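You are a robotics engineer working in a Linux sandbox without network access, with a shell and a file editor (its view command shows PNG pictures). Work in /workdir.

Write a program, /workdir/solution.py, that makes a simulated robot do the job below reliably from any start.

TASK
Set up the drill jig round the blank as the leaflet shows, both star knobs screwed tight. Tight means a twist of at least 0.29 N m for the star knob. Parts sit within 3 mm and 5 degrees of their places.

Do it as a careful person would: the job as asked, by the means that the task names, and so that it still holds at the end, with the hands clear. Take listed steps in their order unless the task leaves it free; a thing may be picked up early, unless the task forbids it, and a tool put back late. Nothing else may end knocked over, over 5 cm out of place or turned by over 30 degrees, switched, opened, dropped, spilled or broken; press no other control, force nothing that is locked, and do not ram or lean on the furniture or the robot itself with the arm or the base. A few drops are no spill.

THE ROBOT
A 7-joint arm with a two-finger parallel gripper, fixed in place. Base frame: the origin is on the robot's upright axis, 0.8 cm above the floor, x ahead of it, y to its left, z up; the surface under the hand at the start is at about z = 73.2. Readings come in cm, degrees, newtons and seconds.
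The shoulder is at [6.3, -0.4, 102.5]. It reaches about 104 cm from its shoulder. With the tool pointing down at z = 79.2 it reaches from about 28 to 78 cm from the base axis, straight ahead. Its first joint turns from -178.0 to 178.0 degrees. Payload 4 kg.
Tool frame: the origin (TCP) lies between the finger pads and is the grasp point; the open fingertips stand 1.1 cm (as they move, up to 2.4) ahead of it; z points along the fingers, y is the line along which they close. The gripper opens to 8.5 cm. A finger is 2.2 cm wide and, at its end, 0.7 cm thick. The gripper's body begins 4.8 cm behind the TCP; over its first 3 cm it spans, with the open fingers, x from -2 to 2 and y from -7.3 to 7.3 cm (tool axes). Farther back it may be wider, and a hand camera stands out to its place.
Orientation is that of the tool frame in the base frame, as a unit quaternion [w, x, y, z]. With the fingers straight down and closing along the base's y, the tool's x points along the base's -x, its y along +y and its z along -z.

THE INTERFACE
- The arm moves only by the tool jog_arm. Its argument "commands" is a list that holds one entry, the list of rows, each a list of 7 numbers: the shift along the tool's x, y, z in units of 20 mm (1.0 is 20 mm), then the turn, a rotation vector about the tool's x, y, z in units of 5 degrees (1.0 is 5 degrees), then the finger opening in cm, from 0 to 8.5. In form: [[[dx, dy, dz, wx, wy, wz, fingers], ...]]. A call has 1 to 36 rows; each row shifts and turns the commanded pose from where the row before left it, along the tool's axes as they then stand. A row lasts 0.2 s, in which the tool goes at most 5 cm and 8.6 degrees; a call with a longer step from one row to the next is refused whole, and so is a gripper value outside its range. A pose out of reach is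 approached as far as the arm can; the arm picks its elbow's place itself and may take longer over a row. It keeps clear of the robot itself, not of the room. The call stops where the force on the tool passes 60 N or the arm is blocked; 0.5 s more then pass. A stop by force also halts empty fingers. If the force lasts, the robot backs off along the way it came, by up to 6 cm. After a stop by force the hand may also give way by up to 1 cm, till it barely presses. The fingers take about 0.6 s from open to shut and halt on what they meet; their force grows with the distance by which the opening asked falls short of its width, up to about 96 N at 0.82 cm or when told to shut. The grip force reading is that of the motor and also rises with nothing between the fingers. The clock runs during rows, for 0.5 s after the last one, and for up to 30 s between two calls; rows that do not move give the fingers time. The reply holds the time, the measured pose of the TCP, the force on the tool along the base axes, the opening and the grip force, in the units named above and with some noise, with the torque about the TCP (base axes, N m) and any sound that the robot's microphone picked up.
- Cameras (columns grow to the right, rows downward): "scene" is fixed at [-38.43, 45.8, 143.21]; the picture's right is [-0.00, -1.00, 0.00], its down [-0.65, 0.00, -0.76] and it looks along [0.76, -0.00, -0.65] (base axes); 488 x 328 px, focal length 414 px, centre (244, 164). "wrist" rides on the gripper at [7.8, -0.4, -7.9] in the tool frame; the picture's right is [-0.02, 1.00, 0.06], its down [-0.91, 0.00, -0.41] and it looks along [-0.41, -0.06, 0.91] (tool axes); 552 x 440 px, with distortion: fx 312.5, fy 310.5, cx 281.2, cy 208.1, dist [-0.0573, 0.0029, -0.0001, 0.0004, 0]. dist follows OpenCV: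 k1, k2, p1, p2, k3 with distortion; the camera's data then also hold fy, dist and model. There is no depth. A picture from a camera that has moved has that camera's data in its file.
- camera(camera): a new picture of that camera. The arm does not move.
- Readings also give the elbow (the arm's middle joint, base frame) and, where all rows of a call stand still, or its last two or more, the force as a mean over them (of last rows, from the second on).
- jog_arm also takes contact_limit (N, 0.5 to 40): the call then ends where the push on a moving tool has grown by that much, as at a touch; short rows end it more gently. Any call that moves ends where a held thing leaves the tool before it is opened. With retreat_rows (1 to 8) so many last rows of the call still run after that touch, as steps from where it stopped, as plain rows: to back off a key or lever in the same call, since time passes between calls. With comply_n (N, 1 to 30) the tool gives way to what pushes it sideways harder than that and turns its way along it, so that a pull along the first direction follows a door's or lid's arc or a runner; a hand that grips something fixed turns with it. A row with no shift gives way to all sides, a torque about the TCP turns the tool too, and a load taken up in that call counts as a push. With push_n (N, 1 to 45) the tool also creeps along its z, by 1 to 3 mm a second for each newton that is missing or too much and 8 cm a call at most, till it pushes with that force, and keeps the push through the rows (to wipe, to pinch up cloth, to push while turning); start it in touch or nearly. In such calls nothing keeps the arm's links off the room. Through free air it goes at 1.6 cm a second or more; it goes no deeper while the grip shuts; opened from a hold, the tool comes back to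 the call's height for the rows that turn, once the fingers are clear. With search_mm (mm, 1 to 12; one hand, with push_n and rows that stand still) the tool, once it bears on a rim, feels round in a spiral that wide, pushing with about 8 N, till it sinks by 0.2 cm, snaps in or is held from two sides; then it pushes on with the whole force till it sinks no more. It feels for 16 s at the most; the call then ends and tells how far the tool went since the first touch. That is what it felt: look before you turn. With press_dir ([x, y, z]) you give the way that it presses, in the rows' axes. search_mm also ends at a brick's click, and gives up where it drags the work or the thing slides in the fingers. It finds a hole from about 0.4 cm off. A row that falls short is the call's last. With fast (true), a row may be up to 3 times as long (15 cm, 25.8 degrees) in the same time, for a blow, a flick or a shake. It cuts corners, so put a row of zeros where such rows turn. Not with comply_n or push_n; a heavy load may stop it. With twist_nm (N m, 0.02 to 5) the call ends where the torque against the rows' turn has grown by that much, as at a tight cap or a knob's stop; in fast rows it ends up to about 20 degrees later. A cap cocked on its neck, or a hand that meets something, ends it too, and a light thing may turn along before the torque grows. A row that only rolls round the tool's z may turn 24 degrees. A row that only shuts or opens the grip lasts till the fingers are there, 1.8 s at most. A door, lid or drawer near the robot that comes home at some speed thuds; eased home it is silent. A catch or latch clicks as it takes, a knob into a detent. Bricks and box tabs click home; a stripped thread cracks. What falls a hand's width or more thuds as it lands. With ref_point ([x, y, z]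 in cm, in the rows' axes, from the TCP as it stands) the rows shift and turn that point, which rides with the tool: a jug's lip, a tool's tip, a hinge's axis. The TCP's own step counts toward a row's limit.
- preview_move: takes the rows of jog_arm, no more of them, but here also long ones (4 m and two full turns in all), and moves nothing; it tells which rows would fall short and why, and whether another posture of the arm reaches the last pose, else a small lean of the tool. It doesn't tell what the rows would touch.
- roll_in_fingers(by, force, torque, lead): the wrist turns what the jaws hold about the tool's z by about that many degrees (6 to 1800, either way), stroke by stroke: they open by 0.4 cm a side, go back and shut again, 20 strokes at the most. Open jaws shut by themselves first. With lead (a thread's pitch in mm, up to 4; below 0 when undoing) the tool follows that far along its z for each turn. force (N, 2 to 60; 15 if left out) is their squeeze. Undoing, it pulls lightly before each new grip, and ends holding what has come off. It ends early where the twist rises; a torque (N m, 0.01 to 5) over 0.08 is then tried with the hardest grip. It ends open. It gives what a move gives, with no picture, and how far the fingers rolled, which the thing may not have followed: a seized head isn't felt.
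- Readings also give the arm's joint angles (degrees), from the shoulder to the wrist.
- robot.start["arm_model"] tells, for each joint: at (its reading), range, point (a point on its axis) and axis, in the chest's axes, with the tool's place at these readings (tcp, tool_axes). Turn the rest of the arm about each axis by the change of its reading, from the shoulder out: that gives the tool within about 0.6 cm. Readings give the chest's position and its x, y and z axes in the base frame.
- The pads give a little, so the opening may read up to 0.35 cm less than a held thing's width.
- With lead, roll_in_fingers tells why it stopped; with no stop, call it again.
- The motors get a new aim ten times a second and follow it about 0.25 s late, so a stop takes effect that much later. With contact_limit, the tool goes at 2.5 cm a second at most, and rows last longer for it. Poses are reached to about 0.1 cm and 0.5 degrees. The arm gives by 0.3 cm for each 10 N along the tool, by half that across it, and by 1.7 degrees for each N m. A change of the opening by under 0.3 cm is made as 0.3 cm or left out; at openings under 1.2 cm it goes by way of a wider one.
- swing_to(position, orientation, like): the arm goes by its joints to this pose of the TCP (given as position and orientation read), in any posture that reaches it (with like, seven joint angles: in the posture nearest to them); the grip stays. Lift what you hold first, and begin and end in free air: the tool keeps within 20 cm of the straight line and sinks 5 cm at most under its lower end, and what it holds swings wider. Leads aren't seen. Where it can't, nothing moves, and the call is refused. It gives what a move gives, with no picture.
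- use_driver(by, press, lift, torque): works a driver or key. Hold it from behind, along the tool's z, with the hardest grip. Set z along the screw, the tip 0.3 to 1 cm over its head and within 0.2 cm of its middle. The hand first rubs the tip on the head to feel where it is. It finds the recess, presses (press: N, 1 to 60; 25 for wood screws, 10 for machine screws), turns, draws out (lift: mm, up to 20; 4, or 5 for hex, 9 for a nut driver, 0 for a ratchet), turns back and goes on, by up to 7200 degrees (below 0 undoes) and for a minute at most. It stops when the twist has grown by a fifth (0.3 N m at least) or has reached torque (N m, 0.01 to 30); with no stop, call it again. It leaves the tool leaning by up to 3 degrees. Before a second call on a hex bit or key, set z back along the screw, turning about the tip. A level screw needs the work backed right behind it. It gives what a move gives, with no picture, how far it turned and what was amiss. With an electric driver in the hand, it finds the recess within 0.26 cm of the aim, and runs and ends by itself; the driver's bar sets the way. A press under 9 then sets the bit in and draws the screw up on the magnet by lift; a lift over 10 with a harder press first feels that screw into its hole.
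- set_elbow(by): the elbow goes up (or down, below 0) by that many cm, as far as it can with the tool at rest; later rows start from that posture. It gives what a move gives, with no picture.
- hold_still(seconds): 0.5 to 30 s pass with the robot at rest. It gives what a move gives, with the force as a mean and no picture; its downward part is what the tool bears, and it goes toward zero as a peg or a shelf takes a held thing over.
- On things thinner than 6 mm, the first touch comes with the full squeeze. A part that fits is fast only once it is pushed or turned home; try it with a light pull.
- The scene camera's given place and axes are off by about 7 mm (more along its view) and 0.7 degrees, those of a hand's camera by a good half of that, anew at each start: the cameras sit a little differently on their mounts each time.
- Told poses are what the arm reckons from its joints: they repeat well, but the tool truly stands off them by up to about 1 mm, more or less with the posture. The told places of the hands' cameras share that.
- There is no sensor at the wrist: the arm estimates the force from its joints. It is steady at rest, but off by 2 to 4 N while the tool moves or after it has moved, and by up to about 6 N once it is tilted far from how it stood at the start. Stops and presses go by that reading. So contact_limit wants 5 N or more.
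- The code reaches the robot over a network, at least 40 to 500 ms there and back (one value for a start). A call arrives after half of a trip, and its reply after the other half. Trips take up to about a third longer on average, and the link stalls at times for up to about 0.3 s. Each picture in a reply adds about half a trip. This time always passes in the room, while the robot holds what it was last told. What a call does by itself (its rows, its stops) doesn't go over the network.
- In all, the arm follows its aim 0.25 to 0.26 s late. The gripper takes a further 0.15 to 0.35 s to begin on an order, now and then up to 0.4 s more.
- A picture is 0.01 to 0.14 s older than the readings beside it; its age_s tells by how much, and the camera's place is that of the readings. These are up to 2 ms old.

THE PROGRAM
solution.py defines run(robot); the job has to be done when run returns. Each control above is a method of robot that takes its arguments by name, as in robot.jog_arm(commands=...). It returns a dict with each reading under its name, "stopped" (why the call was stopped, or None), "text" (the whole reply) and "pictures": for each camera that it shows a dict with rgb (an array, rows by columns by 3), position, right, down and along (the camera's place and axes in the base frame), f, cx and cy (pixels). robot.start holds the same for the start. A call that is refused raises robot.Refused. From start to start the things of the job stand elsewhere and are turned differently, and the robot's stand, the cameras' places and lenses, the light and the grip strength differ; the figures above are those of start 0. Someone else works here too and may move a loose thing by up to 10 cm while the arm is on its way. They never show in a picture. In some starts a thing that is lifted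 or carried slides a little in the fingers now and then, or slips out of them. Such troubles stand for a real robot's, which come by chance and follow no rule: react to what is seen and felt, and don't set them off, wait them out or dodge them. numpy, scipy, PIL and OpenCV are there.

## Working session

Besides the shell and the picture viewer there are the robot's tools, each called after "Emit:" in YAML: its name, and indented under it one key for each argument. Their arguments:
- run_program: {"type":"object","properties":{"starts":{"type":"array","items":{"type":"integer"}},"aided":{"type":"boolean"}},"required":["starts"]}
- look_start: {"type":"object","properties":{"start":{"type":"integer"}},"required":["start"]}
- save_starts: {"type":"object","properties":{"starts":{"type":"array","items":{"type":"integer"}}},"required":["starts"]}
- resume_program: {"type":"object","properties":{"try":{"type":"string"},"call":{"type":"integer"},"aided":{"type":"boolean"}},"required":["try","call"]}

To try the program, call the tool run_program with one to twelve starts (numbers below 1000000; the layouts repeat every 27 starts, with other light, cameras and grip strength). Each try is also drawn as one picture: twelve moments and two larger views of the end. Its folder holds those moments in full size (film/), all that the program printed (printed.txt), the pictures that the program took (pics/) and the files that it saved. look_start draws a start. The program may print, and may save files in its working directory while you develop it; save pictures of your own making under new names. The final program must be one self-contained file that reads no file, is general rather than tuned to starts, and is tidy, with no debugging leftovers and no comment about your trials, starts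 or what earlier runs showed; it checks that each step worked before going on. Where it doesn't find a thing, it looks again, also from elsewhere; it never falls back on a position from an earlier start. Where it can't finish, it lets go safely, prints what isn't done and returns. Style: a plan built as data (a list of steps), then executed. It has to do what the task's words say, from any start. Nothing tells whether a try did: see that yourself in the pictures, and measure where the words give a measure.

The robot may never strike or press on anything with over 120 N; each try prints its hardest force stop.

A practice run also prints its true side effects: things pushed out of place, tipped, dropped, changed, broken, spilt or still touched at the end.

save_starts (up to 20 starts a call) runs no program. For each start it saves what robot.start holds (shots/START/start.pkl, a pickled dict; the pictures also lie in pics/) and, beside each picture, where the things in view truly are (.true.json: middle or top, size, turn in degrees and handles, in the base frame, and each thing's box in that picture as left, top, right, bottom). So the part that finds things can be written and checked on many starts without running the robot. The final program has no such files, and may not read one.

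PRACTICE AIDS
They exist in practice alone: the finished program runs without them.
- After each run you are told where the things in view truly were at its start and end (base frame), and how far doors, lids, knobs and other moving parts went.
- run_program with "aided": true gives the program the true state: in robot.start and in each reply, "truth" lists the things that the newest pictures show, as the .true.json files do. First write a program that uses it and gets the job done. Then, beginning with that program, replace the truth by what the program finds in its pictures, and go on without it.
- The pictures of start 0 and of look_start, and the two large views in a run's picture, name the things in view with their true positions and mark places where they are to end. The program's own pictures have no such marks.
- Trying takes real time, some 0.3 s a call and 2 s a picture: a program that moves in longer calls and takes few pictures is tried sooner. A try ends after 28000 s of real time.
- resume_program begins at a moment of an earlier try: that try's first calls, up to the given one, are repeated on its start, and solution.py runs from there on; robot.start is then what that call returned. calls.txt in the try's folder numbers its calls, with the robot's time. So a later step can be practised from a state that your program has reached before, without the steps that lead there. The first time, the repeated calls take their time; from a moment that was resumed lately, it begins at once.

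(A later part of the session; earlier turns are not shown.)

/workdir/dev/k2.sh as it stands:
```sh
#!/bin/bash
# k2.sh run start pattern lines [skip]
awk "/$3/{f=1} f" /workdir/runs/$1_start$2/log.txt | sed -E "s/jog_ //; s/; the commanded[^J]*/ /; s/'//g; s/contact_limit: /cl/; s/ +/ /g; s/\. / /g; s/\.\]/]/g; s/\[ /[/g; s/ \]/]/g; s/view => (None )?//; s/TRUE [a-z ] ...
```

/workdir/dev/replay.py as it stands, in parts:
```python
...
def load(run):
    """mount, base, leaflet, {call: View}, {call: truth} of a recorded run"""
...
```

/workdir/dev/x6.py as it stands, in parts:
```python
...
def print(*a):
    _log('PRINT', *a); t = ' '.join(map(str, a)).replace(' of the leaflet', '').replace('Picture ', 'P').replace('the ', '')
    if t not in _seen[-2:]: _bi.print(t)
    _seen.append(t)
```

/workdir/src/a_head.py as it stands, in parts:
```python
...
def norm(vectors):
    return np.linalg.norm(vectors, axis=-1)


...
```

Emit:
run_program:
  starts: [14,41,68,95,122,29,33,32,19,20,21,25]
  aided: true

```text
start 14: the program ran to its end; ended at 1657 s after 599 calls; force stops 0; side effects: none; picture: runs/017_start14/film.png
truly, at the start (base frame, cm): jig base middle [36.4, 63.3, 77.5], turned -44.0 degrees; locating pin middle [21.9, 64.5, 75.6], turned 9.0 degrees; rest button middle [42.0, 43.8, 75.1], turned 91.0 degrees; locating pin middle [36.1, 36.6, 75.6], turned 163.0 degrees; rest button middle [23.6, 74.4, 75.1], turned 56.0 degrees; aluminium blank middle [14.0, 76.6, 74.6], turned -28.0 degrees; bush plate middle [27.8, 46.4, 75.8], turned 141.0 degrees; gold drill bush middle [52.3, 30.7, 75.1], turned 151.0 degrees; black drill bush middle [45.2, 35.3, 75.1], turned 62.0 degrees; black drill bush middle [11.8, 65.3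, 75.1], turned -161.0 degrees; gold drill bush middle [16.3, 87.0, 75.1], turned -43.0 degrees; spacer middle [38.0, 46.5, 75.5], turned -32.0 degrees; thick washer middle [47.9, 41.6, 75.7], turned -31.0 degrees; spacer middle [57.2, 51.6, 75.5], turned -173.0 degrees; thick washer middle [54.9, 36.6, 75.7], turned 134.0 degrees; star knob middle [7.5, 70.1, 75.5], turned 88.0 degrees
truly, at the end (base frame, cm): jig base middle [34.5, 60.7, 77.5], turned -24.0 degrees; aluminium blank middle [34.5, 60.7, 77.5], turned -24.0 degrees; bush plate middle [34.5, 60.7, 79.1], turned 156.0 degrees; gold drill bush middle [30.8, 62.3, 79.5], turned -171.0 degrees; black drill bush middle [33.3, 61.2, 79.5], turned -180.0 degrees; black drill bush middle [35.7, 60.1, 79.5], turned -82.0 degrees; gold drill bush middle [38.1, 59.0, 79.5], turned -24.0 degrees; spacer middle [42.4, 57.1, 77.2], turned 92.0 degrees; thick washer middle [42.3, 57.1, 79.8], turned 4.0 degrees; spacer middle [26.6, 64.2, 77.2], turned -71.0 degrees; thick washer middle [26.6, 64.2, 79.8], turned 134.0 degrees; star knob middle [26.6, 64.2, 81.6], turned 157.0 degrees; star knob middle [42.3, 57.1, 81.6], turned -149.0 degrees; plate rest middle [26.0, 47.5, 74.7], turned -33.0 degrees; drill jig leaflet middle [47.4, 77.2, 88.1], turned -36.0 degrees; pin rail middle [6.8, 62.1, 74.7], turned -36.0 degrees
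spare 1.0
P5: spacer left fingers.
P7: black bush left fingers.
P9: star knob does not get tight.
P9: arm stopped in row 1: arm was blocked; commanded pose is now measured one.
END

start 41: the program ran to its end; ended at 1198 s after 432 calls; force stops 0; side effects: none; picture: runs/017_start41/film.png
truly, at the start (base frame, cm): jig base middle [36.4, 63.3, 77.5], turned -44.0 degrees; locating pin middle [21.9, 64.5, 75.6], turned 9.0 degrees; rest button middle [42.0, 43.8, 75.1], turned 91.0 degrees; locating pin middle [36.1, 36.6, 75.6], turned 163.0 degrees; rest button middle [23.6, 74.4, 75.1], turned 56.0 degrees; aluminium blank middle [13.9, 76.6, 74.6], turned -28.0 degrees; bush plate middle [27.8, 46.4, 75.8], turned 141.0 degrees; gold drill bush middle [52.3, 30.7, 75.1], turned 151.0 degrees; black drill bush middle [45.2, 35.3, 75.1], turned 62.0 degrees; black drill bush middle [11.8, 65.3, 75.1], turned -161.0 degrees; gold drill bush middle [16.3, 87.0, 75.1], turned -43.0 degrees; spacer middle [38.0, 46.5, 75.5], turned -32.0 degrees; thick washer middle [47.9, 41.6, 75.7], turned -31.0 degrees; spacer middle [57.1, 51.6, 75.5], turned -173.0 degrees; thick washer middle [54.9, 36.6, 75.7], turned 134.0 degrees; star knob middle [7.5, 70.1, 75.5], turned 88.0 degrees
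truly, at the end (base frame, cm): jig base middle [35.9, 63.0, 77.5], turned -36.0 degrees; aluminium blank middle [36.0, 63.0, 77.5], turned -36.0 degrees; bush plate middle [35.9, 63.0, 79.1], turned 144.0 degrees; gold drill bush middle [32.7, 65.4, 79.5], turned -174.0 degrees; black drill bush middle [34.9, 63.8, 79.5], turned 164.0 degrees; black drill bush middle [37.0, 62.3, 79.5], turned -84.0 degrees; gold drill bush middle [39.2, 60.7, 79.5], turned -25.0 degrees; spacer middle [42.8, 57.9, 77.2], turned 52.0 degrees; thick washer middle [42.9, 57.9, 79.8], turned 26.0 degrees; thick washer middle [29.0, 68.1, 79.8], turned 171.0 degrees; star knob middle [29.0, 68.1, 81.6], turned 149.0 degrees; star knob middle [42.9, 57.9, 81.6], turned -151.0 degrees; drill jig leaflet middle [47.4, 77.2, 88.1], turned -36.0 degrees; plate rest middle [26.0, 47.5, 74.7], turned -33.0 degrees; pin rail middle [6.7, 62.1, 74.7], turned -36.0 degrees; washer pegs middle [44.2, 48.3, 75.0], turned -11.0 degrees
spare 0.0
P8: washer is not where it was.
P9: star knob is not in its seat.
END

start 68: the program ran to its end; ended at 875 s after 338 calls; force stops 0; side effects: none; picture: runs/017_start68/film.png
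truly, at the start (base frame, cm): jig base middle [36.4, 63.3, 77.5], turned -44.0 degrees; locating pin middle [21.9, 64.5, 75.6], turned 9.0 degrees; rest button middle [42.0, 43.8, 75.1], turned 91.0 degrees; locating pin middle [36.1, 36.6, 75.6], turned 163.0 degrees; rest button middle [23.6, 74.4, 75.1], turned 56.0 degrees; aluminium blank middle [13.9, 76.6, 74.6], turned -28.0 degrees; bush plate middle [27.8, 46.4, 75.8], turned 141.0 degrees; gold drill bush middle [52.3, 30.7, 75.1], turned 151.0 degrees; black drill bush middle [45.2, 35.3, 75.1], turned 62.0 degrees; black drill bush middle [11.8, 65.3, 75.1], turned -161.0 degrees; gold drill bush middle [16.3, 87.0, 75.1], turned -43.0 degrees; spacer middle [38.0, 46.5, 75.5], turned -32.0 degrees; thick washer middle [47.9, 41.6, 75.7], turned -31.0 degrees; spacer middle [57.1, 51.6, 75.5], turned -173.0 degrees; thick washer middle [54.9, 36.6, 75.7], turned 134.0 degrees; star knob middle [7.5, 70.1, 75.5], turned 88.0 degrees
truly, at the end (base frame, cm): jig base middle [36.5, 63.4, 77.5], turned -43.0 degrees; locating pin middle [40.3, 59.7, 76.3], turned 67.0 degrees; rest button middle [37.6, 64.6, 75.8], turned 108.0 degrees; locating pin middle [32.6, 67.1, 76.3], turned -157.0 degrees; rest button middle [35.4, 62.2, 75.8], turned 48.0 degrees; aluminium blank middle [21.7, 76.9, 74.6], turned -28.0 degrees; bush plate middle [27.8, 46.4, 75.8], turned 141.0 degrees; gold drill bush middle [52.3, 30.7, 75.1], turned 151.0 degrees; black drill bush middle [45.2, 35.3, 75.1], turned 62.0 degrees; black drill bush middle [11.8, 65.3, 75.1], turned -161.0 degrees; gold drill bush middle [16.3, 87.0, 75.1], turned -43.0 degrees; spacer middle [38.0, 46.5, 75.5], turned -32.0 degrees; thick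 washer middle [47.9, 41.6, 75.7], turned -31.0 degrees; spacer middle [57.1, 51.6, 75.5], turned -173.0 degrees; thick washer middle [54.9, 36.6, 75.7], turned 134.0 degrees; star knob middle [7.5, 70.1, 75.5], turned 88.0 degrees
spare 1.0
P4: blank is not where it was.
P4: blank cannot be reached.
FAILED 4

start 95: the program ran to its end; ended at 2073 s after 767 calls; force stops 0; side effects: none; picture: runs/017_start95/film.png
truly, at the start (base frame, cm): jig base middle [36.4, 63.3, 77.5], turned -44.0 degrees; locating pin middle [21.9, 64.5, 75.6], turned 9.0 degrees; rest button middle [42.0, 43.8, 75.1], turned 91.0 degrees; locating pin middle [36.1, 36.6, 75.6], turned 163.0 degrees; rest button middle [23.6, 74.4, 75.1], turned 56.0 degrees; aluminium blank middle [13.9, 76.6, 74.6], turned -28.0 degrees; bush plate middle [27.8, 46.4, 75.8], turned 141.0 degrees; gold drill bush middle [52.3, 30.7, 75.1], turned 151.0 degrees; black drill bush middle [45.2, 35.3, 75.1], turned 62.0 degrees; black drill bush middle [11.8, 65.3, 75.1], turned -161.0 degrees; gold drill bush middle [16.3, 87.0, 75.1], turned -43.0 degrees; spacer middle [38.0, 46.5, 75.5], turned -32.0 degrees; thick washer middle [47.9, 41.6, 75.7], turned -31.0 degrees; spacer middle [57.1, 51.6, 75.5], turned -173.0 degrees; thick washer middle [54.9, 36.6, 75.7], turned 134.0 degrees; star knob middle [7.5, 70.1, 75.5], turned 88.0 degrees
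truly, at the end (base frame, cm): jig base middle [36.4, 63.4, 77.5], turned -44.0 degrees; aluminium blank middle [36.4, 63.4, 77.5], turned -44.0 degrees; bush plate middle [36.4, 63.4, 79.1], turned 136.0 degrees; gold drill bush middle [33.5, 66.2, 79.5], turned 170.0 degrees; black drill bush middle [35.4, 64.3, 79.5], turned 147.0 degrees; black drill bush middle [37.3, 62.4, 79.5], turned -105.0 degrees; gold drill bush middle [39.3, 60.6, 79.5], turned -98.0 degrees; thick washer middle [42.6, 57.4, 79.8], turned 28.0 degrees; spacer middle [30.2, 69.3, 77.2], turned -86.0 degrees; thick washer middle [30.2, 69.4, 79.8], turned 160.0 degrees; star knob middle [30.2, 69.4, 81.6], turned 129.0 degrees; star knob middle [42.6, 57.4, 81.6], turned -76.0 degrees; drill jig leaflet middle [47.4, 77.2, 88.1], turned -36.0 degrees; plate rest middle [26.0, 47.5, 74.7], turned -33.0 degrees; pin rail middle [6.7, 62.1, 74.7], turned -36.0 degrees; washer pegs middle [51.4, 39.1, 75.0], turned -35.0 degrees
P3: INJ locating pin.
P3: locating pin is not where it was.
P8: INJ washer.
P9: INJ star knob.
P9: star knob is +0.4 cm off its height.
END

start 122: the program ran to its end; ended at 2171 s after 755 calls; force stops 1, the hardest at 60 N; side effects: none; picture: runs/017_start122/film.png
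truly, at the start (base frame, cm): jig base middle [36.4, 63.3, 77.5], turned -44.0 degrees; locating pin middle [21.9, 64.5, 75.6], turned 9.0 degrees; rest button middle [42.0, 43.8, 75.1], turned 91.0 degrees; locating pin middle [36.1, 36.6, 75.6], turned 163.0 degrees; rest button middle [23.6, 74.4, 75.1], turned 56.0 degrees; aluminium blank middle [14.0, 76.6, 74.6], turned -28.0 degrees; bush plate middle [27.8, 46.4, 75.8], turned 141.0 degrees; gold drill bush middle [52.3, 30.7, 75.1], turned 151.0 degrees; black drill bush middle [45.2, 35.3, 75.1], turned 62.0 degrees; black drill bush middle [11.8, 65.3, 75.1], turned -161.0 degrees; gold drill bush middle [16.3, 87.0, 75.1], turned -43.0 degrees; spacer middle [38.0, 46.5, 75.5], turned -32.0 degrees; thick washer middle [47.9, 41.6, 75.7], turned -31.0 degrees; spacer middle [57.2, 51.6, 75.5], turned -173.0 degrees; thick washer middle [54.9, 36.6, 75.7], turned 134.0 degrees; star knob middle [7.5, 70.1, 75.5], turned 88.0 degrees
truly, at the end (base frame, cm): jig base middle [36.5, 63.8, 77.5], turned -43.0 degrees; aluminium blank middle [36.5, 63.8, 77.5], turned -44.0 degrees; bush plate middle [36.5, 63.8, 79.1], turned 136.0 degrees; gold drill bush middle [33.6, 66.6, 79.5], turned 56.0 degrees; black drill bush middle [35.5, 64.8, 79.5], turned 156.0 degrees; black drill bush middle [37.5, 62.9, 79.5], turned -100.0 degrees; gold drill bush middle [39.4, 61.1, 79.5], turned -100.0 degrees; spacer middle [42.8, 57.9, 77.2], turned 46.0 degrees; thick washer middle [42.7, 57.9, 79.8], turned 44.0 degrees; spacer middle [30.2, 69.7, 77.2], turned -96.0 degrees; thick washer middle [30.3, 69.8, 79.8], turned -102.0 degrees; star knob middle [30.2, 69.7, 81.6], turned -160.0 degrees; star knob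 middle [42.7, 57.9, 81.6], turned -169.0 degrees; drill jig leaflet middle [47.4, 77.2, 88.1], turned -36.0 degrees; plate rest middle [26.0, 47.5, 74.7], turned -33.0 degrees; pin rail middle [6.8, 62.1, 74.7], turned -36.0 degrees
P3: INJ locating pin.
P7: gold bush left fingers.
P8: INJ washer.
P9: INJ star knob.
P9: star knob does not get tight.
END

start 29: the program ran to its end; ended at 1452 s after 532 calls; force stops 0; side effects: none; picture: runs/017_start29/film.png
truly, at the start (base frame, cm): jig base middle [33.9, 54.3, 78.0], turned -47.0 degrees; locating pin middle [7.6, 76.2, 76.0], turned -172.0 degrees; rest button middle [41.8, 28.6, 75.4], turned -97.0 degrees; locating pin middle [16.1, 77.3, 76.0], turned -96.0 degrees; rest button middle [-4.0, 57.4, 75.4], turned 132.0 degrees; aluminium blank middle [46.5, 36.9, 74.9], turned 157.0 degrees; bush plate middle [21.4, 40.7, 75.9], turned 159.0 degrees; gold drill bush middle [14.7, 58.3, 75.4], turned -42.0 degrees; black drill bush middle [51.1, 43.9, 75.4], turned -33.0 degrees; black drill bush middle [11.5, 61.8, 75.4], turned -8.0 degrees; gold drill bush middle [20.1, 54.3, 75.4], turned -144.0 degrees; spacer middle [30.0, 45.7, 75.8], turned 52.0 degrees; thick washer middle [15.0, 65.8, 75.9], turned 136.0 degrees; spacer middle [35.0, 31.2, 75.8], turned 47.0 degrees; thick washer middle [9.4, 71.5, 75.9], turned -55.0 degrees; star knob middle [46.5, 23.8, 75.9], turned 35.0 degrees
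truly, at the end (base frame, cm): jig base middle [33.8, 54.2, 78.0], turned -47.0 degrees; aluminium blank middle [33.8, 54.2, 78.0], turned -47.0 degrees; bush plate middle [33.8, 54.3, 79.7], turned 133.0 degrees; gold drill bush middle [30.8, 57.5, 80.2], turned -71.0 degrees; black drill bush middle [34.8, 53.2, 80.2], turned 52.0 degrees; black drill bush middle [32.8, 55.3, 80.2], turned 84.0 degrees; gold drill bush middle [36.8, 51.1, 80.2], turned -164.0 degrees; thick washer middle [40.1, 47.4, 80.5], turned 178.0 degrees; spacer middle [27.4, 61.2, 77.7], turned 127.0 degrees; thick washer middle [27.4, 61.1, 80.5], turned -7.0 degrees; star knob middle [27.4, 61.1, 82.4], turned -64.0 degrees; star knob middle [40.1, 47.4, 82.4], turned -170.0 degrees; drill jig leaflet middle [44.7, 69.7, 88.6], turned -37.0 degrees; washer pegs middle [12.2, 68.6, 75.1], turned 133.0 degrees; plate rest middle [22.3, 41.6, 74.8], turned -28.0 degrees; pin rail middle [3.7, 55.6, 74.9], turned -37.0 degrees
P3: INJ locating pin.
P3: locating pin is not where it was.
P8: INJ washer.
P9: INJ star knob.
END

start 33: the program ran to its end; ended at 1530 s after 501 calls; force stops 0; side effects: none; picture: runs/017_start33/film.png
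truly, at the start (base frame, cm): jig base middle [37.2, 42.5, 78.5], turned 152.0 degrees; locating pin middle [4.5, 46.7, 76.5], turned -108.0 degrees; rest button middle [11.6, 51.0, 76.0], turned -157.0 degrees; locating pin middle [16.2, 66.9, 76.5], turned 129.0 degrees; rest button middle [24.8, 50.1, 76.0], turned -75.0 degrees; aluminium blank middle [21.6, 58.2, 75.4], turned -142.0 degrees; bush plate middle [27.9, 29.0, 76.5], turned 148.0 degrees; gold drill bush middle [33.9, 56.9, 76.0], turned 147.0 degrees; black drill bush middle [47.6, 16.6, 76.0], turned 177.0 degrees; black drill bush middle [17.0, 73.5, 76.0], turned -74.0 degrees; gold drill bush middle [11.8, 56.9, 76.0], turned 38.0 degrees; spacer middle [49.4, 34.0, 76.3], turned 6.0 degrees; thick washer middle [50.2, 24.4, 76.6], turned 97.0 degrees; spacer middle [16.4, 49.7, 76.3], turned -118.0 degrees; thick washer middle [53.8, 17.5, 76.6], turned -64.0 degrees; star knob middle [68.8, 37.4, 76.4], turned 170.0 degrees
truly, at the end (base frame, cm): jig base middle [37.1, 42.4, 78.5], turned 152.0 degrees; aluminium blank middle [37.1, 42.4, 78.4], turned 152.0 degrees; bush plate middle [37.1, 42.4, 80.1], turned 152.0 degrees; gold drill bush middle [40.8, 40.4, 80.6], turned -168.0 degrees; black drill bush middle [38.3, 41.7, 80.6], turned 120.0 degrees; black drill bush middle [35.8, 43.1, 80.6], turned -6.0 degrees; gold drill bush middle [33.4, 44.4, 80.6], turned 10.0 degrees; thick washer middle [45.1, 38.2, 80.9], turned 80.0 degrees; spacer middle [29.1, 46.6, 78.1], turned -43.0 degrees; thick washer middle [29.2, 46.6, 80.9], turned 10.0 degrees; star knob middle [29.1, 46.6, 82.7], turned 22.0 degrees; star knob middle [45.1, 38.2, 82.7], turned -11.0 degrees; plate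 rest middle [29.8, 29.8, 75.4], turned -34.0 degrees; drill jig leaflet middle [48.5, 62.5, 88.6], turned -37.0 degrees; pin rail middle [7.6, 48.2, 75.5], turned -37.0 degrees; washer pegs middle [51.9, 21.0, 75.8], turned -62.0 degrees
P3: INJ locating pin.
P8: INJ washer.
P9: INJ star knob.
END

start 32: the program ran to its end; ended at 1864 s after 629 calls; force stops 0; side effects: none; picture: runs/017_start32/film.png
truly, at the start (base frame, cm): jig base middle [40.8, 50.1, 77.6], turned -35.0 degrees; locating pin middle [31.8, 64.9, 75.6], turned 142.0 degrees; rest button middle [18.6, 58.7, 75.1], turned 162.0 degrees; locating pin middle [22.3, 60.6, 75.6], turned 135.0 degrees; rest button middle [26.6, 54.9, 75.1], turned 71.0 degrees; aluminium blank middle [22.3, 69.8, 74.6], turned -29.0 degrees; bush plate middle [27.3, 39.1, 75.6], turned 140.0 degrees; gold drill bush middle [36.5, 82.2, 75.1], turned -18.0 degrees; black drill bush middle [18.5, 64.3, 75.1], turned -139.0 degrees; black drill bush middle [60.2, 37.9, 75.1], turned 77.0 degrees; gold drill bush middle [38.6, 42.3, 75.1], turned 89.0 degrees; spacer middle [31.5, 47.6, 75.5], turned -35.0 degrees; thick washer middle [47.3, 35.6, 75.8], turned 145.0 degrees; spacer middle [45.7, 21.3, 75.5], turned -168.0 degrees; thick washer middle [54.7, 32.1, 75.8], turned -35.0 degrees; star knob middle [41.5, 37.5, 75.6], turned -49.0 degrees
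truly, at the end (base frame, cm): jig base middle [40.8, 50.0, 77.6], turned -35.0 degrees; aluminium blank middle [40.8, 50.0, 77.6], turned 145.0 degrees; bush plate middle [40.8, 50.1, 79.3], turned -35.0 degrees; gold drill bush middle [37.3, 52.6, 79.8], turned -41.0 degrees; black drill bush middle [39.6, 50.9, 79.8], turned -78.0 degrees; black drill bush middle [42.0, 49.3, 79.8], turned -174.0 degrees; gold drill bush middle [44.3, 47.7, 79.8], turned 66.0 degrees; spacer middle [33.4, 55.3, 77.3], turned -59.0 degrees; thick washer middle [33.4, 55.3, 80.1], turned -4.0 degrees; star knob middle [48.3, 44.8, 81.9], turned -170.0 degrees; star knob middle [33.4, 55.3, 81.9], turned -94.0 degrees; plate rest middle [28.6, 41.0, 74.6], turned -52.0 degrees; drill jig leaflet middle [54.9, 63.4, 86.8], turned -44.0 degrees; pin rail middle [12.6, 58.8, 75.8], turned -48.0 degrees; washer pegs middle [51.0, 33.8, 74.9], turned -25.0 degrees
P2: rest button is not where it was.
P3: INJ locating pin.
P3: locating pin left fingers.
P4: blank left fingers.
P7: black bush left fingers.
P8: INJ washer.
P8: washer left fingers.
P9: INJ star knob.
END

start 19: the program ran to its end; ended at 1534 s after 565 calls; force stops 0; side effects: none; picture: runs/017_start19/film.png
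truly, at the start (base frame, cm): jig base middle [40.9, 44.8, 77.1], turned -45.0 degrees; locating pin middle [55.6, 15.5, 75.2], turned 85.0 degrees; rest button middle [26.9, 53.7, 74.7], turned 179.0 degrees; locating pin middle [29.4, 76.8, 75.2], turned -121.0 degrees; rest button middle [17.0, 62.0, 74.7], turned -65.0 degrees; aluminium blank middle [24.5, 66.1, 74.2], turned -29.0 degrees; bush plate middle [30.7, 35.8, 75.2], turned -40.0 degrees; gold drill bush middle [34.3, 60.3, 74.7], turned -72.0 degrees; black drill bush middle [35.0, 40.2, 74.7], turned -166.0 degrees; black drill bush middle [32.3, 56.1, 74.7], turned -140.0 degrees; gold drill bush middle [42.5, 19.7, 74.7], turned -59.0 degrees; spacer middle [31.8, 42.6, 75.0], turned 97.0 degrees; thick washer middle [52.6, 34.5, 75.3], turned 116.0 degrees; spacer middle [69.0, 27.8, 75.0], turned 164.0 degrees; thick washer middle [57.9, 29.1, 75.3], turned 142.0 degrees; star knob middle [41.9, 54.9, 75.1], turned 178.0 degrees
truly, at the end (base frame, cm): 
P3: locating pin is not where it was.
P3: INJ locating pin.
P3: fingers met something on their way to locating pin.
P8: INJ washer.
P9: INJ star knob.
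END

start 20: the program ran to its end; ended at 1333 s after 573 calls; force stops 0; side effects: none; picture: runs/017_start20/film.png
truly, at the start (base frame, cm): jig base middle [31.7, 52.9, 77.2], turned -61.0 degrees; locating pin middle [25.8, 72.0, 75.2], turned 177.0 degrees; rest button middle [15.0, 56.6, 74.8], turned 42.0 degrees; locating pin middle [6.3, 65.8, 75.2], turned -108.0 degrees; rest button middle [26.3, 82.6, 74.8], turned -153.0 degrees; aluminium blank middle [19.6, 71.0, 74.2], turned -47.0 degrees; bush plate middle [22.8, 40.7, 75.4], turned 113.0 degrees; gold drill bush middle [37.3, 60.1, 74.8], turned 166.0 degrees; black drill bush middle [58.2, 39.5, 74.8], turned 140.0 degrees; black drill bush middle [15.7, 63.0, 74.8], turned 176.0 degrees; gold drill bush middle [21.7, 79.2, 74.8], turned 103.0 degrees; spacer middle [53.3, 38.0, 75.1], turned 96.0 degrees; thick washer middle [34.1, 34.2, 75.5], turned -5.0 degrees; spacer middle [24.6, 51.3, 75.1], turned -51.0 degrees; thick washer middle [41.7, 31.2, 75.5], turned 160.0 degrees; star knob middle [41.5, 55.4, 75.2], turned -128.0 degrees
truly, at the end (base frame, cm): jig base middle [31.9, 52.4, 77.2], turned -63.0 degrees; aluminium blank middle [31.9, 52.4, 77.1], turned -63.0 degrees; bush plate middle [31.9, 52.4, 78.7], turned 117.0 degrees; gold drill bush middle [33.8, 48.9, 79.2], turned 139.0 degrees; black drill bush middle [31.3, 53.6, 79.2], turned -139.0 degrees; black drill bush middle [32.5, 51.2, 79.2], turned -148.0 degrees; gold drill bush middle [30.1, 56.0, 79.2], turned 90.0 degrees; thick washer middle [35.8, 44.7, 79.4], turned -45.0 degrees; spacer middle [35.9, 44.8, 76.8], turned 21.0 degrees; thick washer middle [28.0, 60.0, 79.4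], turned -176.0 degrees; star knob middle [35.9, 44.7, 81.2], turned 85.0 degrees; drill jig leaflet middle [48.1, 68.3, 86.8], turned -44.0 degrees; plate rest middle [22.4, 42.5, 74.3], turned -60.0 degrees; pin rail middle [4.5, 61.0, 74.3], turned -46.0 degrees; washer pegs middle [37.9, 32.7, 74.7], turned -21.0 degrees
P3: INJ locating pin.
P8: INJ washer.
P9: INJ star knob.
P9: no star knob is in sight.
FAILED 15
END

start 21: the program ran to its end; ended at 1453 s after 526 calls; force stops 0; side effects: none; picture: runs/017_start21/film.png
truly, at the start (base frame, cm): jig base middle [51.4, 40.2, 78.1], turned -58.0 degrees; locating pin middle [23.9, 61.3, 76.2], turned -124.0 degrees; rest button middle [70.2, 22.0, 75.7], turned 87.0 degrees; locating pin middle [25.6, 58.4, 76.2], turned 50.0 degrees; rest button middle [68.7, 27.2, 75.7], turned -16.0 degrees; aluminium blank middle [35.7, 63.5, 75.1], turned 123.0 degrees; bush plate middle [38.3, 33.7, 76.3], turned 127.0 degrees; gold drill bush middle [33.2, 55.0, 75.7], turned -159.0 degrees; black drill bush middle [14.5, 53.6, 75.7], turned 134.0 degrees; black drill bush middle [55.1, 13.7, 75.7], turned -94.0 degrees; gold drill bush middle [40.9, 41.2, 75.7], turned -12.0 degrees; spacer middle [31.0, 59.3, 76.0], turned -25.0 degrees; thick washer middle [62.9, 25.4, 76.3], turned -56.0 degrees; spacer middle [36.8, 47.2, 76.0], turned -136.0 degrees; thick washer middle [64.8, 17.9, 76.3], turned -104.0 degrees; star knob middle [56.3, 8.4, 76.1], turned -56.0 degrees
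truly, at the end (base frame, cm): jig base middle [51.3, 40.2, 78.1], turned -58.0 degrees; aluminium blank middle [51.3, 40.2, 78.1], turned -58.0 degrees; bush plate middle [51.3, 40.2, 79.7], turned 122.0 degrees; gold drill bush middle [49.1, 43.7, 80.2], turned -172.0 degrees; black drill bush middle [50.6, 41.3, 80.2], turned 5.0 degrees; black drill bush middle [52.1, 39.1, 80.2], turned -35.0 degrees; gold drill bush middle [53.5, 36.7, 80.2], turned -24.0 degrees; thick washer middle [46.6, 47.6, 80.5], turned -36.0 degrees; star knob middle [46.6, 47.7, 82.3], turned -151.0 degrees; star knob middle [56.0, 32.8, 82.3], turned -93.0 degrees; drill jig leaflet middle [66.4, 56.1, 87.1], turned -50.0 degrees; plate rest middle [37.8, 34.8, 75.2], turned -42.0 degrees; pin rail middle [23.3, 51.2, 75.2], turned -50.0 degrees; washer pegs middle [63.8, 21.7, 75.5], turned -77.0 degrees
P2: rest button left fingers.
P3: INJ locating pin.
P8: INJ washer.
P9: INJ star knob.
END

start 25: the program ran to its end; ended at 1901 s after 758 calls; force stops 1, the hardest at 60 N; side effects: none; picture: runs/017_start25/film.png
truly, at the start (base frame, cm): jig base middle [49.7, 42.7, 78.5], turned -49.0 degrees; locating pin middle [18.7, 58.9, 76.6], turned -153.0 degrees; rest button middle [38.9, 40.8, 76.1], turned 10.0 degrees; locating pin middle [26.0, 40.6, 76.6], turned 57.0 degrees; rest button middle [70.2, 23.3, 76.1], turned 113.0 degrees; aluminium blank middle [36.5, 56.3, 75.6], turned -136.0 degrees; bush plate middle [36.6, 33.3, 76.7], turned -54.0 degrees; gold drill bush middle [46.4, 24.3, 76.1], turned -73.0 degrees; black drill bush middle [36.9, 45.3, 76.1], turned 173.0 degrees; black drill bush middle [30.0, 66.5, 76.1],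 turned 66.0 degrees; gold drill bush middle [40.3, 69.5, 76.1], turned -154.0 degrees; spacer middle [26.8, 54.9, 76.4], turned 165.0 degrees; thick washer middle [56.3, 26.7, 76.7], turned -5.0 degrees; spacer middle [31.0, 61.0, 76.4], turned -129.0 degrees; thick washer middle [63.6, 24.9, 76.7], turned -20.0 degrees; star knob middle [55.6, 13.3, 76.5], turned -33.0 degrees
truly, at the end (base frame, cm): jig base middle [49.7, 42.7, 78.5], turned -49.0 degrees; rest button middle [51.0, 43.8, 76.8], turned 143.0 degrees; aluminium blank middle [49.9, 42.8, 79.0], turned -50.0 degrees; bush plate middle [49.7, 42.7, 80.1], turned -49.0 degrees; gold drill bush middle [52.4, 39.6, 80.6], turned -87.0 degrees; black drill bush middle [50.6, 41.7, 80.7], turned -110.0 degrees; black drill bush middle [48.8, 43.8, 80.7], turned -91.0 degrees; gold drill bush middle [47.1, 45.8, 80.7], turned -170.0 degrees; spacer middle [55.4, 36.1, 78.2], turned 51.0 degrees; thick washer middle [55.4, 36.1, 80.8], turned -72.0 degrees; spacer middle [44.1, 49.3, 78.2], turned -70.0 degrees; thick washer middle [54.1, 54.3, 75.2], turned -69.0 degrees; star knob middle [55.6, 13.3, 76.5], turned -33.0 degrees; star knob middle [69.6, 16.8, 76.5], turned -98.0 degrees; drill jig leaflet middle [67.8, 55.8, 88.8], turned -48.0 degrees; plate rest middle [38.2, 33.4, 75.6], turned -49.0 degrees
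P3: INJ locating pin.
P3: no locating pin is in sight.
FAILED 3
P8: INJ washer.
P8: fingers missed washer.
FAILED 13
```

```bash
cd /workdir; cp -r src dev/src_017; dev/k2.sh 017 29 'start_thread' 30 | sed -E 's/stopped in row/SR/' | cut -c1-170
```

```text
 start_thread => True 
 435 t895 n1 g5.1 -> <[40.26 47.34 85.59] [-104.79 .39 .13]> F[-0 0 1] M-.03] op5.12/0 J72,-136]
 436 t896 n2 g5.1 {cl12} -> <[40.24 47.5 84.89] [-104.79 -.09 .07]> F[0 1 2] M0.15] op5.12/0 J73,-136]
 437 t957 roll n1 g0.0 {by: 1080, torque: .15} -> <[40.19 47.51 84.57] [-135.8 -.17 .19]> F[0 -0 2] M-.05] op6.01/0 750.0 J73,-170]
 438 t958 n1 g6.0 {cl12} -> <[40.21 47.48 84.86] [-135.84 .51 .04]> F[-0 0 2] M-.11] op6.01/0 J72,-170]
 439 t1020 roll n1 g0.0 {by: 1080, torque: .15} -> <[40.26 47.44 84.64] [-135.84 .24 .28]> F[-0 0 2] M-.17] op6.01/0 720.0 J72,-171]
 440 t1020 n1 g6.0 {cl12} -> <[40.23 47.4 84.85] [-135.84 .15 -.55]> F[0 0 2] M-.11] op6.01/0 J72,-170]
 441 t1089 roll n1 g0.0 {by: 1080, torque: .15} -> <[40.27 47.46 84.64] [-7.11 -.25 .33]> F[-0 -1 0] M0.14] op6.01/0 TIGHT 630.0 J72,-59]
 442 t1090 n1 g0.0 -> <[40.27 47.46 84.65] [-6.99 -.26 .44]> F[1 1 0] M0] op3.99/44 J72,-59]
 443 t1092 n6 g0.0 {push_n: 25} -> <[40.27 47.46 84.65] [-6.99 -.25 .33]> F[-6 -10 29] M0.37] op3.99/43 J72,-59]
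 444 t1096 n30 g0.0 {push_n: 25, twist_nm: .6} -> <[40.26 47.44 84.62] [-25.54 -.05 .22]> F[-1 -4 0] M-.49] op3.99/44 in row 11: the torque grew by th
 445 t1098 n1 g5.1 -> <[40.25 47.43 84.63] [-25.54 -.08 .34]> F[0 1 1] M-.05] op5.12/0 J72,-75]
 446 t1099 n3 g5.1 -> <[40.24 47.42 84.62] [-25.54 -.08 .34]> F[0 1 1] M-.05] op5.12/0 J72,-75]
AGAIN
 447 t1099 n1 g5.1 -> <[40.37 47.41 85.08] [-25.18 -.07 .34]> F[0 1 0] M-.14] op5.12/0 J72,-74]
 448 t1101 n1 g0.0 -> <[40.29 47.37 85.08] [-25.29 -.2 -.16]> F[-2 -5 2] M-.15] op3.99/44 J71,-75]
 449 t1103 n6 g0.0 {push_n: 25} -> <[40.28 47.37 85.05] [-25.18 -.12 -.5]> F[-8 -13 29] M-.14] op3.99/45 J71,-75]
 450 t1104 n4 g0.0 {push_n: 25} -> <[40.29 47.38 85.03] [-26.02 -.07 -.72]> F[-8 -12 27] M0.56] op3.99/44 J70,-76]
 451 t1106 n4 g0.0 {push_n: 25} -> <[40.29 47.37 85.01] [-28.02 -.08 -.61]> F[-7 -11 22] M0.77] op3.99/44 J71,-77]
 452 t1107 n4 g0.0 {push_n: 25} -> <[40.29 47.37 84.98] [-29.91 -.21 -.53]> F[-7 -12 21] M0.91] op4.03/44 J71,-79]
 453 t1108 n4 g0.0 {push_n: 25} -> <[40.25 47.37 84.96] [-31.91 -.06 -.61]> F[-8 -13 28] M0.84] op4.03/43 J71,-80]
 454 t1110 n4 g0.0 {push_n: 25} -> <[40.25 47.37 84.94] [-33.36 -.2 -.54]> F[-5 -8 27] M0.76] op4.03/44 J71,-82]
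 455 t1111 n4 g0.0 {push_n: 25} -> <[40.24 47.37 84.91] [-35.53 -.08 -.51]> F[-6 -11 23] M0.8] op4.03/44 J71,-84]
 456 t1113 n4 g0.0 {push_n: 25} -> <[40.29 47.34 84.89] [-37.45 -.22 -.44]> F[-3 -8 21] M1.05] op4.03/44 J71,-85]
 457 t1115 n1 g5.1 -> <[40.27 47.33 84.87] [-37.45 -.07 -.51]> F[0 0 0] M-.27] op5.17/0 J71,-85]
 458 t1116 n3 g5.1 -> <[40.27 47.33 84.9] [-37.45 -.11 -.4]> F[0 0 0] M-.26] op5.17/0 J71,-85]
 459 t1117 n3 g5.1 -> <[40.27 47.5 87.43] [-39.41 -.08 .22]> F[1 -0 -0] M-.14] op5.17/0 J70,-87]
 460 t1118 n1 g5.1 -> <[40.31 47.22 88.87] [-37.45 -.18 -.54]> F[0 2 -1] M-.31] op5.17/0 J68,-85]
 track_jig <jig base [33.9 54.31 74.27] y132.1 t0.0 m1.00> ERR [0 .01 .07] tilt 0 yaw -48.0
 proud #14:knob => .10 ERR [-.02 -.03 .53] tilt 0 yaw 177.0
```

```bash
cd /workdir && cat > dev/t42.py <<'E'
import sys,re,glob,pickle,numpy as np
from scipy.spatial.transform import Rotation
def az(o):
    w,x,y,z=o['orientation']; a=Rotation.from_quat([x,y,z,w]).as_matrix(); return np.degrees(np.arctan2(a[1,0],a[0,0]))
first=True
for d in sorted(glob.glob('runs/%s_start*'%sys.argv[1])):
    f=open(d+'/log.pkl','rb'); R=[]
    while True:
        try: n,k,o=pickle.load(f); o.pop('pictures',0); R.append((n,k,o))
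        except Exception: break
    for i,(n,k,o) in enumerate(R):
        if 'twist_nm' in k:
            if first: print(o['stopped']); first=False
            M=[R[j][2]['moment'][2] for j in range(i-2,i+2)]
            again=[R[j][2]['moment'][2] for j in range(i+5,i+15)] if i+15<len(R) and 'push_n' in R[i+8][1] and 'push_n' in R[i+10][1] else []
            print(d[14:],i,'turn %.0f'%((az(R[i-1][2])-az(o)+180)%360-180),(o['stopped'] or '')[8:32],M,'Fz%.0f'%o['wrist_force'][2],'g%.0f'%o['grasp_force'],'d%.2f'%np.linalg.norm(np.subtract(o['position'],R[i-3][2]['position'])[:2]),' '.join('%.1f'%a for a in again).replace('0.','.'))
        if 'crack' in o.get('text',''): print(d,i,'CRACK')
E
python3 dev/t42.py 017 | sed 's/: the torque grew//; s/in row/r/'
```

```text
stopped r 11 by the amount asked; the commanded pose is now the measured one
122 439 turn 20 r 11: the torque gr [0.27, 0.12, 0.38, -0.13] Fz1 g95 d0.00 .6 .3 .5 -.5 -.2 .7 -.2 -.2 .0 .1
122 505 turn 59  [-0.1, -0.13, 0.04, -0.01] Fz25 g83 d0.02 
122 513 turn 60  [-0.03, -0.02, -0.02, -0.05] Fz25 g88 d0.04 
122 521 turn 56 r 30: the torque gr [0.19, -0.01, -0.24, -0.11] Fz3 g96 d0.04 -.1 -.2 -.1 .1 .0 -.2 -.2 -.1 -.1 -.1
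122 543 turn 60  [-0.05, 0.0, -0.02, -0.1] Fz25 g96 d0.17 
122 550 turn 59  [0.2, 0.12, 0.06, -0.11] Fz26 g96 d0.09 
122 558 turn 59  [-0.07, -0.02, 0.03, -0.16] Fz27 g82 d0.10 
122 566 turn 60  [-0.08, -0.22, -0.02, -0.06] Fz24 g96 d0.25 
122 574 turn 60  [-0.13, -0.09, 0.03, -0.02] Fz27 g96 d0.37 
122 612 turn 60  [0.05, 0.02, 0.05, -0.19] Fz26 g79 d0.20 
122 619 turn 59  [-0.13, -0.14, 0.0, 0.06] Fz27 g91 d0.15 
122 627 turn 48 r 26: the torque gr [-0.13, -0.24, 0.02, 0.08] Fz4 g95 d0.06 -.1 .2 .2 .2 .0 .1 .0 .0 -.0 -.0
122 649 turn 60  [-0.06, -0.09, 0.1, 0.12] Fz27 g96 d0.08 
122 656 turn 59  [0.17, 0.11, 0.02, -0.11] Fz25 g96 d0.07 
122 664 turn 59  [0.02, 0.12, -0.06, -0.09] Fz26 g93 d0.08 
122 672 turn 60  [0.01, 0.03, 0.02, -0.05] Fz24 g83 d0.28 
122 680 turn 59  [0.05, 0.03, 0.19, 0.13] Fz27 g81 d0.74 
122 687 turn 60  [0.07, 0.06, 0.06, 0.05] Fz23 g96 d0.01 
122 695 turn 59  [-0.2, -0.19, 0.05, -0.07] Fz26 g81 d0.04 
122 729 turn 59  [0.03, -0.02, -0.02, -0.09] Fz28 g96 d0.21 
122 737 turn 15 r 9: the torque gre [-0.1, -0.09, -0.04, 0.02] Fz2 g96 d0.01 -.0 .3 .3 .2 .1 .1 .5 .1 .1 .0
14 408 turn 30 r 17: the torque gr [0.19, 0.13, 0.21, -0.02] Fz-1 g88 d0.05 
14 430 turn 60  [-0.02, -0.02, 0.1, -0.08] Fz25 g92 d0.10 
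14 438 turn 59  [0.07, 0.02, 0.13, 0.01] Fz24 g98 d0.04 
14 446 turn 60  [-0.03, 0.02, 0.12, 0.0] Fz25 g97 d0.03 
14 453 turn 60  [-0.15, -0.11, -0.08, -0.06] Fz25 g93 d0.01 
14 460 turn 59  [-0.16, -0.08, -0.09, -0.05] Fz25 g92 d0.01 
14 467 turn 19 r 11: the torque gr [-0.22, -0.16, -0.16, 0.01] Fz-1 g97 d0.03 
14 476 turn 60  [-0.21, -0.19, 0.01, -0.09] Fz26 g97 d0.03 
14 483 turn 59  [0.12, -0.04, 0.06, -0.03] Fz25 g92 d0.12 
14 491 turn 59  [-0.06, 0.02, 0.21, 0.05] Fz24 g98 d0.09 
14 499 turn 59  [-0.15, -0.04, 0.0, -0.15] Fz25 g91 d0.09 
14 507 turn 59  [0.12, 0.09, 0.18, -0.02] Fz27 g98 d0.06 
14 515 turn 59  [-0.07, -0.04, 0.04, -0.07] Fz27 g93 d0.34 
14 523 turn 60  [-0.22, -0.07, -0.04, 0.01] Fz24 g98 d0.91 
14 594 turn 14 r 9: the torque gre [0.53, -0.42, -0.45, -0.08] Fz4 g98 d0.13 
19 477 turn 19 r 11: the torque gr [-0.19, -0.25, -0.2, -0.18] Fz3 g44 d0.05 -.2 .2 .3 .4 .4 .5 .7 .7 -.0 -.0
19 547 turn 17 r 10: the torque gr [0.03, -0.02, -0.22, -0.13] Fz2 g45 d0.00 -.1 .3 .4 .6 .5 .6 .7 .7 -.1 -.1
20 382 turn 16 r 9: the torque gre [0.13, 0.31, -0.31, -0.03] Fz6 g43 d0.06 .1 .7 .2 .4 .8 .5 .9 .8 -.1 -.1
21 468 turn 12 r 8: the torque gre [0.19, -0.1, 0.11, 0.24] Fz0 g66 d0.01 -.5 .0 .1 .3 .8 .5 .8 .2 .1 .0
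21 508 turn 17 r 10: the torque gr [-0.42, -0.21, -0.16, 0.13] Fz1 g66 d0.08 .2 .9 .3 .2 .7 .7 .3 1.2 .1 .1
29 444 turn 19 r 11: the torque gr [0.0, 0.37, -0.49, -0.05] Fz0 g44 d0.02 -.1 .6 .8 .9 .8 .8 .8 1.1 -.3 -.3
29 514 turn 7 r 5: the torque gre [-0.2, -0.26, -0.19, -0.14] Fz1 g44 d0.03 -.2 .3 .2 .4 .3 .5 .5 .7 -.1 -.0
32 571 turn 14 r 9: the torque gre [-0.28, 0.1, -0.66, 0.26] Fz5 g58 d0.02 .1 .5 .1 .8 1.0 1.1 1.1 .7 .2 .2
32 611 turn 17 r 11: the torque gr [0.19, 0.0, -0.53, 0.0] Fz5 g61 d0.04 -.2 .4 .2 .7 .6 .6 .3 .8 .1 .1
33 443 turn 20 r 12: the torque gr [-0.25, 0.4, -0.4, 0.07] Fz1 g86 d0.05 .4 .1 1.1 .9 .1 .7 1.4 .4 .1 .1
33 483 turn 4 r 4: the torque gre [0.26, 0.36, -0.01, 0.0] Fz1 g88 d0.10 -.1 .5 .2 .8 .2 .2 1.0 .1 .0 .0
41 367 turn 8 r 6: the torque gre [0.18, 0.22, -0.3, -0.1] Fz2 g89 d0.48 
41 393 turn 20 r 12: the torque gr [-0.15, -0.09, -0.15, 0.02] Fz3 g92 d0.19 
41 427 turn 2 r 3: the torque gre [0.32, -0.65, -0.61, -0.1] Fz3 g92 d0.26 
95 567 turn 22 r 12: the torque gr [-0.01, -0.22, -0.08, -0.18] Fz2 g39 d0.02 -.5 .7 .2 .7 .3 .3 1.1 .6 -.1 -.1
95 602 turn 60  [-0.18, -0.15, -0.17, -0.18] Fz24 g39 d0.23 
95 611 turn 61  [-0.1, -0.09, -0.02, -0.08] Fz24 g40 d0.25 
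95 619 turn 33 r 18: the torque gr [-0.11, -0.09, -0.16, -0.07] Fz5 g40 d0.03 -.2 -.1 -.1 -.1 -.2 -.2 -.1 -.1 -.1 -.1
95 641 turn 60  [-0.15, -0.1, -0.1, -0.19] Fz25 g40 d0.04 
95 649 turn 58 r 30: the torque gr [-0.19, -0.16, -0.34, -0.05] Fz4 g39 d0.10 -.2 -.2 -.1 -.1 -.1 -.1 -.2 -.1 -.1 -.1
95 671 turn 60  [-0.12, -0.09, -0.15, -0.14] Fz25 g39 d0.11 
95 678 turn 60  [-0.11, -0.1, -0.14, -0.23] Fz25 g40 d0.02 
95 686 turn 28 r 15: the torque gr [-0.11, -0.1, -0.44, -0.18] Fz4 g38 d0.14 -.1 -.1 -.0 -.1 -.2 -.1 -.1 -.0 -.0 -.0
95 735 turn 60  [-0.14, -0.19, -0.06, -0.1] Fz25 g40 d0.05 
95 742 turn 60  [-0.11, -0.09, -0.04, -0.07] Fz24 g39 d0.05 
95 749 turn 38 r 20: the torque gr [-0.03, -0.07, 0.05, -0.1] Fz2 g40 d0.11 -.1 -.1 -.1 -.0 .1 .3 .6 .2 -.1 -.1
```

```bash
cd /workdir && for s in 14 41 95 122; do echo "== $s"; awk '/insert #15/{f=1} f' runs/017_start$s/log.txt | grep -E "roll|PRINT|start_thread|track_jig|at [0-9]+ N" | sed -E "s/^ *([0-9]+) t[0-9]+ roll.*-> <\[([^]]*)\] \[ *([^]]*)\].*op[^ ]* (.*) J\[(.*)\]/\1 [\2] [\3] \4 J \5/; s/the twist at the wrist rose to the torque asked for/T/; s/ +/ /g; s/.*TRUE jig base.*yaw/yaw/" | python3 -c "
import sys,re
for l in sys.stdin:
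    g=re.match(r'(\d+) \[(.*?)\] \[(.*?)\] (.*) J (.*)',l)
    if g: J=g[5].split(); p=[float(x) for x in g[2].split()]; print('%s(%.1f,%.1f)%s e%s;'%(g[1],p[0],p[1],g[4].replace('.0','').replace(' ',''),J[3]),end=' ')
    else: print(l.strip().replace('PRINT Picture 9 of the leaflet','')[:60],end=' ')
print()"; done; dev/k2.sh 017 95 'insert #15' 26 6 | cut -c1-130
```

```text
== 14
yaw -44.0 start_thread => True 427(30.4,69.1)T9 e35; 434(30.5,69.3)T137 e40; 442(30.5,69.3)T9 e38; 450(30.5,69.3)T95 e38; 457(30.4,69.2)T38 e36; 464(30.4,69.1)T12 e36; yaw -44.0 473(30.2,69.1)T18 e33; 480(30.5,69.3)T34 e41; 487(30.4,69.4)T18 e34; 495(30.4,69.4)T13 e36; 503(30.4,69.5)T16 e37; 511(30.4,69.8)T6 e36; 519(30.2,70.1)T7 e35; : the star knob does not get tight. : the arm stopped in row 1: the arm was blocked; the command 591(26.4,64.3)T600 e40; yaw -24.0 PRINT END 
== 41
yaw -42.0 start_thread => True 386(29.5,68.5)710 e24; 388(28.8,67.6)720 e26; 390(28.6,67.4)T475 e24; yaw -36.0 : the star knob is not in its seat. 424(28.9,67.8)T0 e16; yaw -36.0 PRINT END 
== 95
yaw -44.0 start_thread => True 599(30.1,69.0)T18 e34; 606(30.2,69.4)291 e35; 608(30.2,69.4)T18 e37; 615(30.3,69.4)T79 e42; yaw -44.0 638(30.2,69.2)T19 e36; 645(30.3,69.3)T133 e39; yaw -44.0 668(30.2,69.1)T18 e35; 675(30.3,69.3)T117 e37; 682(30.3,69.4)T74 e39; yaw -44.0 : the star knob is +0.4 cm off its height. 732(30.2,69.2)T18 e36; 739(30.3,69.4)T258 e41; 746(30.4,69.4)T2 e42; yaw -44.0 PRINT END 
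== 122
: INJ star knob. yaw -44.0 start_thread => True 502(30.4,69.3)T18 e32; 509(30.5,69.4)T102 e40; 517(30.5,69.5)T13 e30; yaw -45.0 540(30.3,69.1)T18 e36; 547(30.3,69.3)T18 e35; 554(30.5,69.4)T1 e31; 562(30.7,69.2)T18 e36; 570(30.9,68.9)T7 e37; 578(32.4,67.8)thecommandedposeisnowthemeasuredone0 e35; 580(34.6,68.5)thegripshutonnothing21 e35; : the star knob does not get tight. 609(30.1,69.5)T18 e36; 616(30.2,69.7)T28 e39; 623(30.2,69.7)T18 e36; yaw -43.0 646(30.1,69.5)T18 e35; 653(30.0,69.5)T19 e35; 660(30.3,69.5)T7 e37; 668(30.4,69.4)T6 e35; 676(30.9,69.1)T1 e36; 684(30.3,69.7)T102 e33; 691(30.3,69.7)T17 e37; : the star knob does not get tight. 726(30.1,69.4)T18 e36; 733(30.2,69.7)T33 e43; yaw -43.0 PRINT END 
 593 t1402 n14 g0.0 {cl8} -> <[30.32 69.2 84.54] [86.52 3.57 -.05]> F[-2 0 1] M-.07] op3.80/40 as was asked J18,14]
 594 t1407 n20 g0.0 {push_n: 8} -> <[30.26 69.19 84.39] [-92.19 -3.54 2.61]> F[-3 -5 5] M-.06] op3.80/40 J22,-162]
 595 t1408 n1 g0.0 -> <[30.26 69.19 84.39] [-92.19 -3.62 2.53]> F[-3 -5 5] M-.06] op3.80/40 J22,-162]
 596 t1411 n19 g0.0 {cl5} -> <[30.26 69.19 84.39] [-92.28 -3.61 2.36]> F[-4 -1 -1] M-.12] op3.80/39 as was asked J22,-162]
 start_thread => True 
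 597 t1413 n1 g4.9 -> <[30.27 69.2 84.41] [-92.28 -3.77 2.2]> F[-0 0 -0] M-.06] op4.92/0 J22,-162]
 598 t1414 n2 g4.9 {cl12} -> <[30.32 69.06 83.99] [-92.23 -7.01 1.97]> F[-1 0 0] M-.13] op4.92/0 J34,-161]
 599 t1437 roll n1 g0.0 {by: 1080, torque: .15} -> <[30.13 69 84.01] [59.87 7.28 -.22]> F[-0 -0 1] M-.17] op5.52/0 TIGHT 18.0 J34,
 600 t1438 n1 g0.0 -> <[30.12 69 84.02] [59.87 7.28 -.22]> F[-1 -0 1] M-.18] op3.76/40 J34,-17]
 601 t1440 n6 g0.0 {push_n: 25} -> <[30.12 68.99 84.01] [59.88 7.63 -.3]> F[-4 -11 25] M-.15] op3.76/40 J34,-17]
 602 t1449 n30 g0.0 {push_n: 25, twist_nm: .6} -> <[30.03 69.21 83.82] [-.33 4.34 5.63]> F[-5 -2 24] M-.17] op3.80/39 J32,-74]
 603 t1451 n1 g4.9 -> <[30.02 69.19 83.69] [-.33 4.34 5.63]> F[-2 -0 0] M-.18] op4.88/0 J32,-74]
 604 t1452 n3 g4.9 -> <[30.02 69.2 83.72] [-.33 4.34 5.63]> F[-1 0 0] M-.17] op4.88/0 J32,-74]
AGAIN
 605 t1453 n1 g4.9 {cl12} -> <[30.28 68.86 82.1] [-.74 2.36 7.82]> F[-1 2 1] M-.13] op4.88/1 J39,-73]
 606 t1514 roll n1 g0.0 {by: 1080, torque: .15} -> <[30.24 69.39 82.24] [101.03 7 -3.45]> F[-1 0 -1] M-.1] op5.55/0 291.0 J35,27]
 607 t1515 n4 g5.5 {cl12} -> <[30.23 69.35 83.93] [101.19 7.39 -4.48]> F[-2 0 -0] M-.18] op5.55/0 J36,26]
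 608 t1530 roll n1 g0.0 {by: 1080, torque: .15} -> <[30.23 69.39 83.92] [77.24 8.69 -2.54]> F[-2 -0 1] M-.11] op5.45/0 TIGHT 18.0 
 609 t1532 n1 g0.0 -> <[30.23 69.38 83.93] [77.24 8.69 -2.54]> F[-2 -0 1] M-.1] op3.72/39 J37,3]
 610 t1534 n6 g0.0 {push_n: 25} -> <[30.23 69.38 83.93] [77.24 8.92 -2.43]> F[-5 -11 25] M-.09] op3.72/40 J37,3]
 611 t1540 n30 g0.0 {push_n: 25, twist_nm: .6} -> <[30.4 69.2 83.71] [16.67 7.5 4.47]> F[-3 -10 24] M-.02] op3.76/40 J35,-55]
 612 t1542 n1 g4.9 -> <[30.4 69.19 83.71] [16.67 7.48 4.36]> F[-1 -1 0] M-.08] op4.88/0 J35,-55]
 613 t1544 n3 g4.9 -> <[30.4 69.2 83.72] [16.56 7.48 4.37]> F[-1 -1 0] M-.09] op4.88/0 J35,-55]
AGAIN
 614 t1545 n1 g4.9 {cl12} -> <[30.18 69.67 82.2] [16.44 3.82 8.73]> F[-1 -0 3] M-.2] op4.88/0 J38,-52]
 615 t1563 roll n1 g0.0 {by: 1080, torque: .15} -> <[30.26 69.39 82.26] [-87.63 -9.6 3.05]> F[-1 -0 2] M-.15] op5.45/0 TIGHT 79.0 
```

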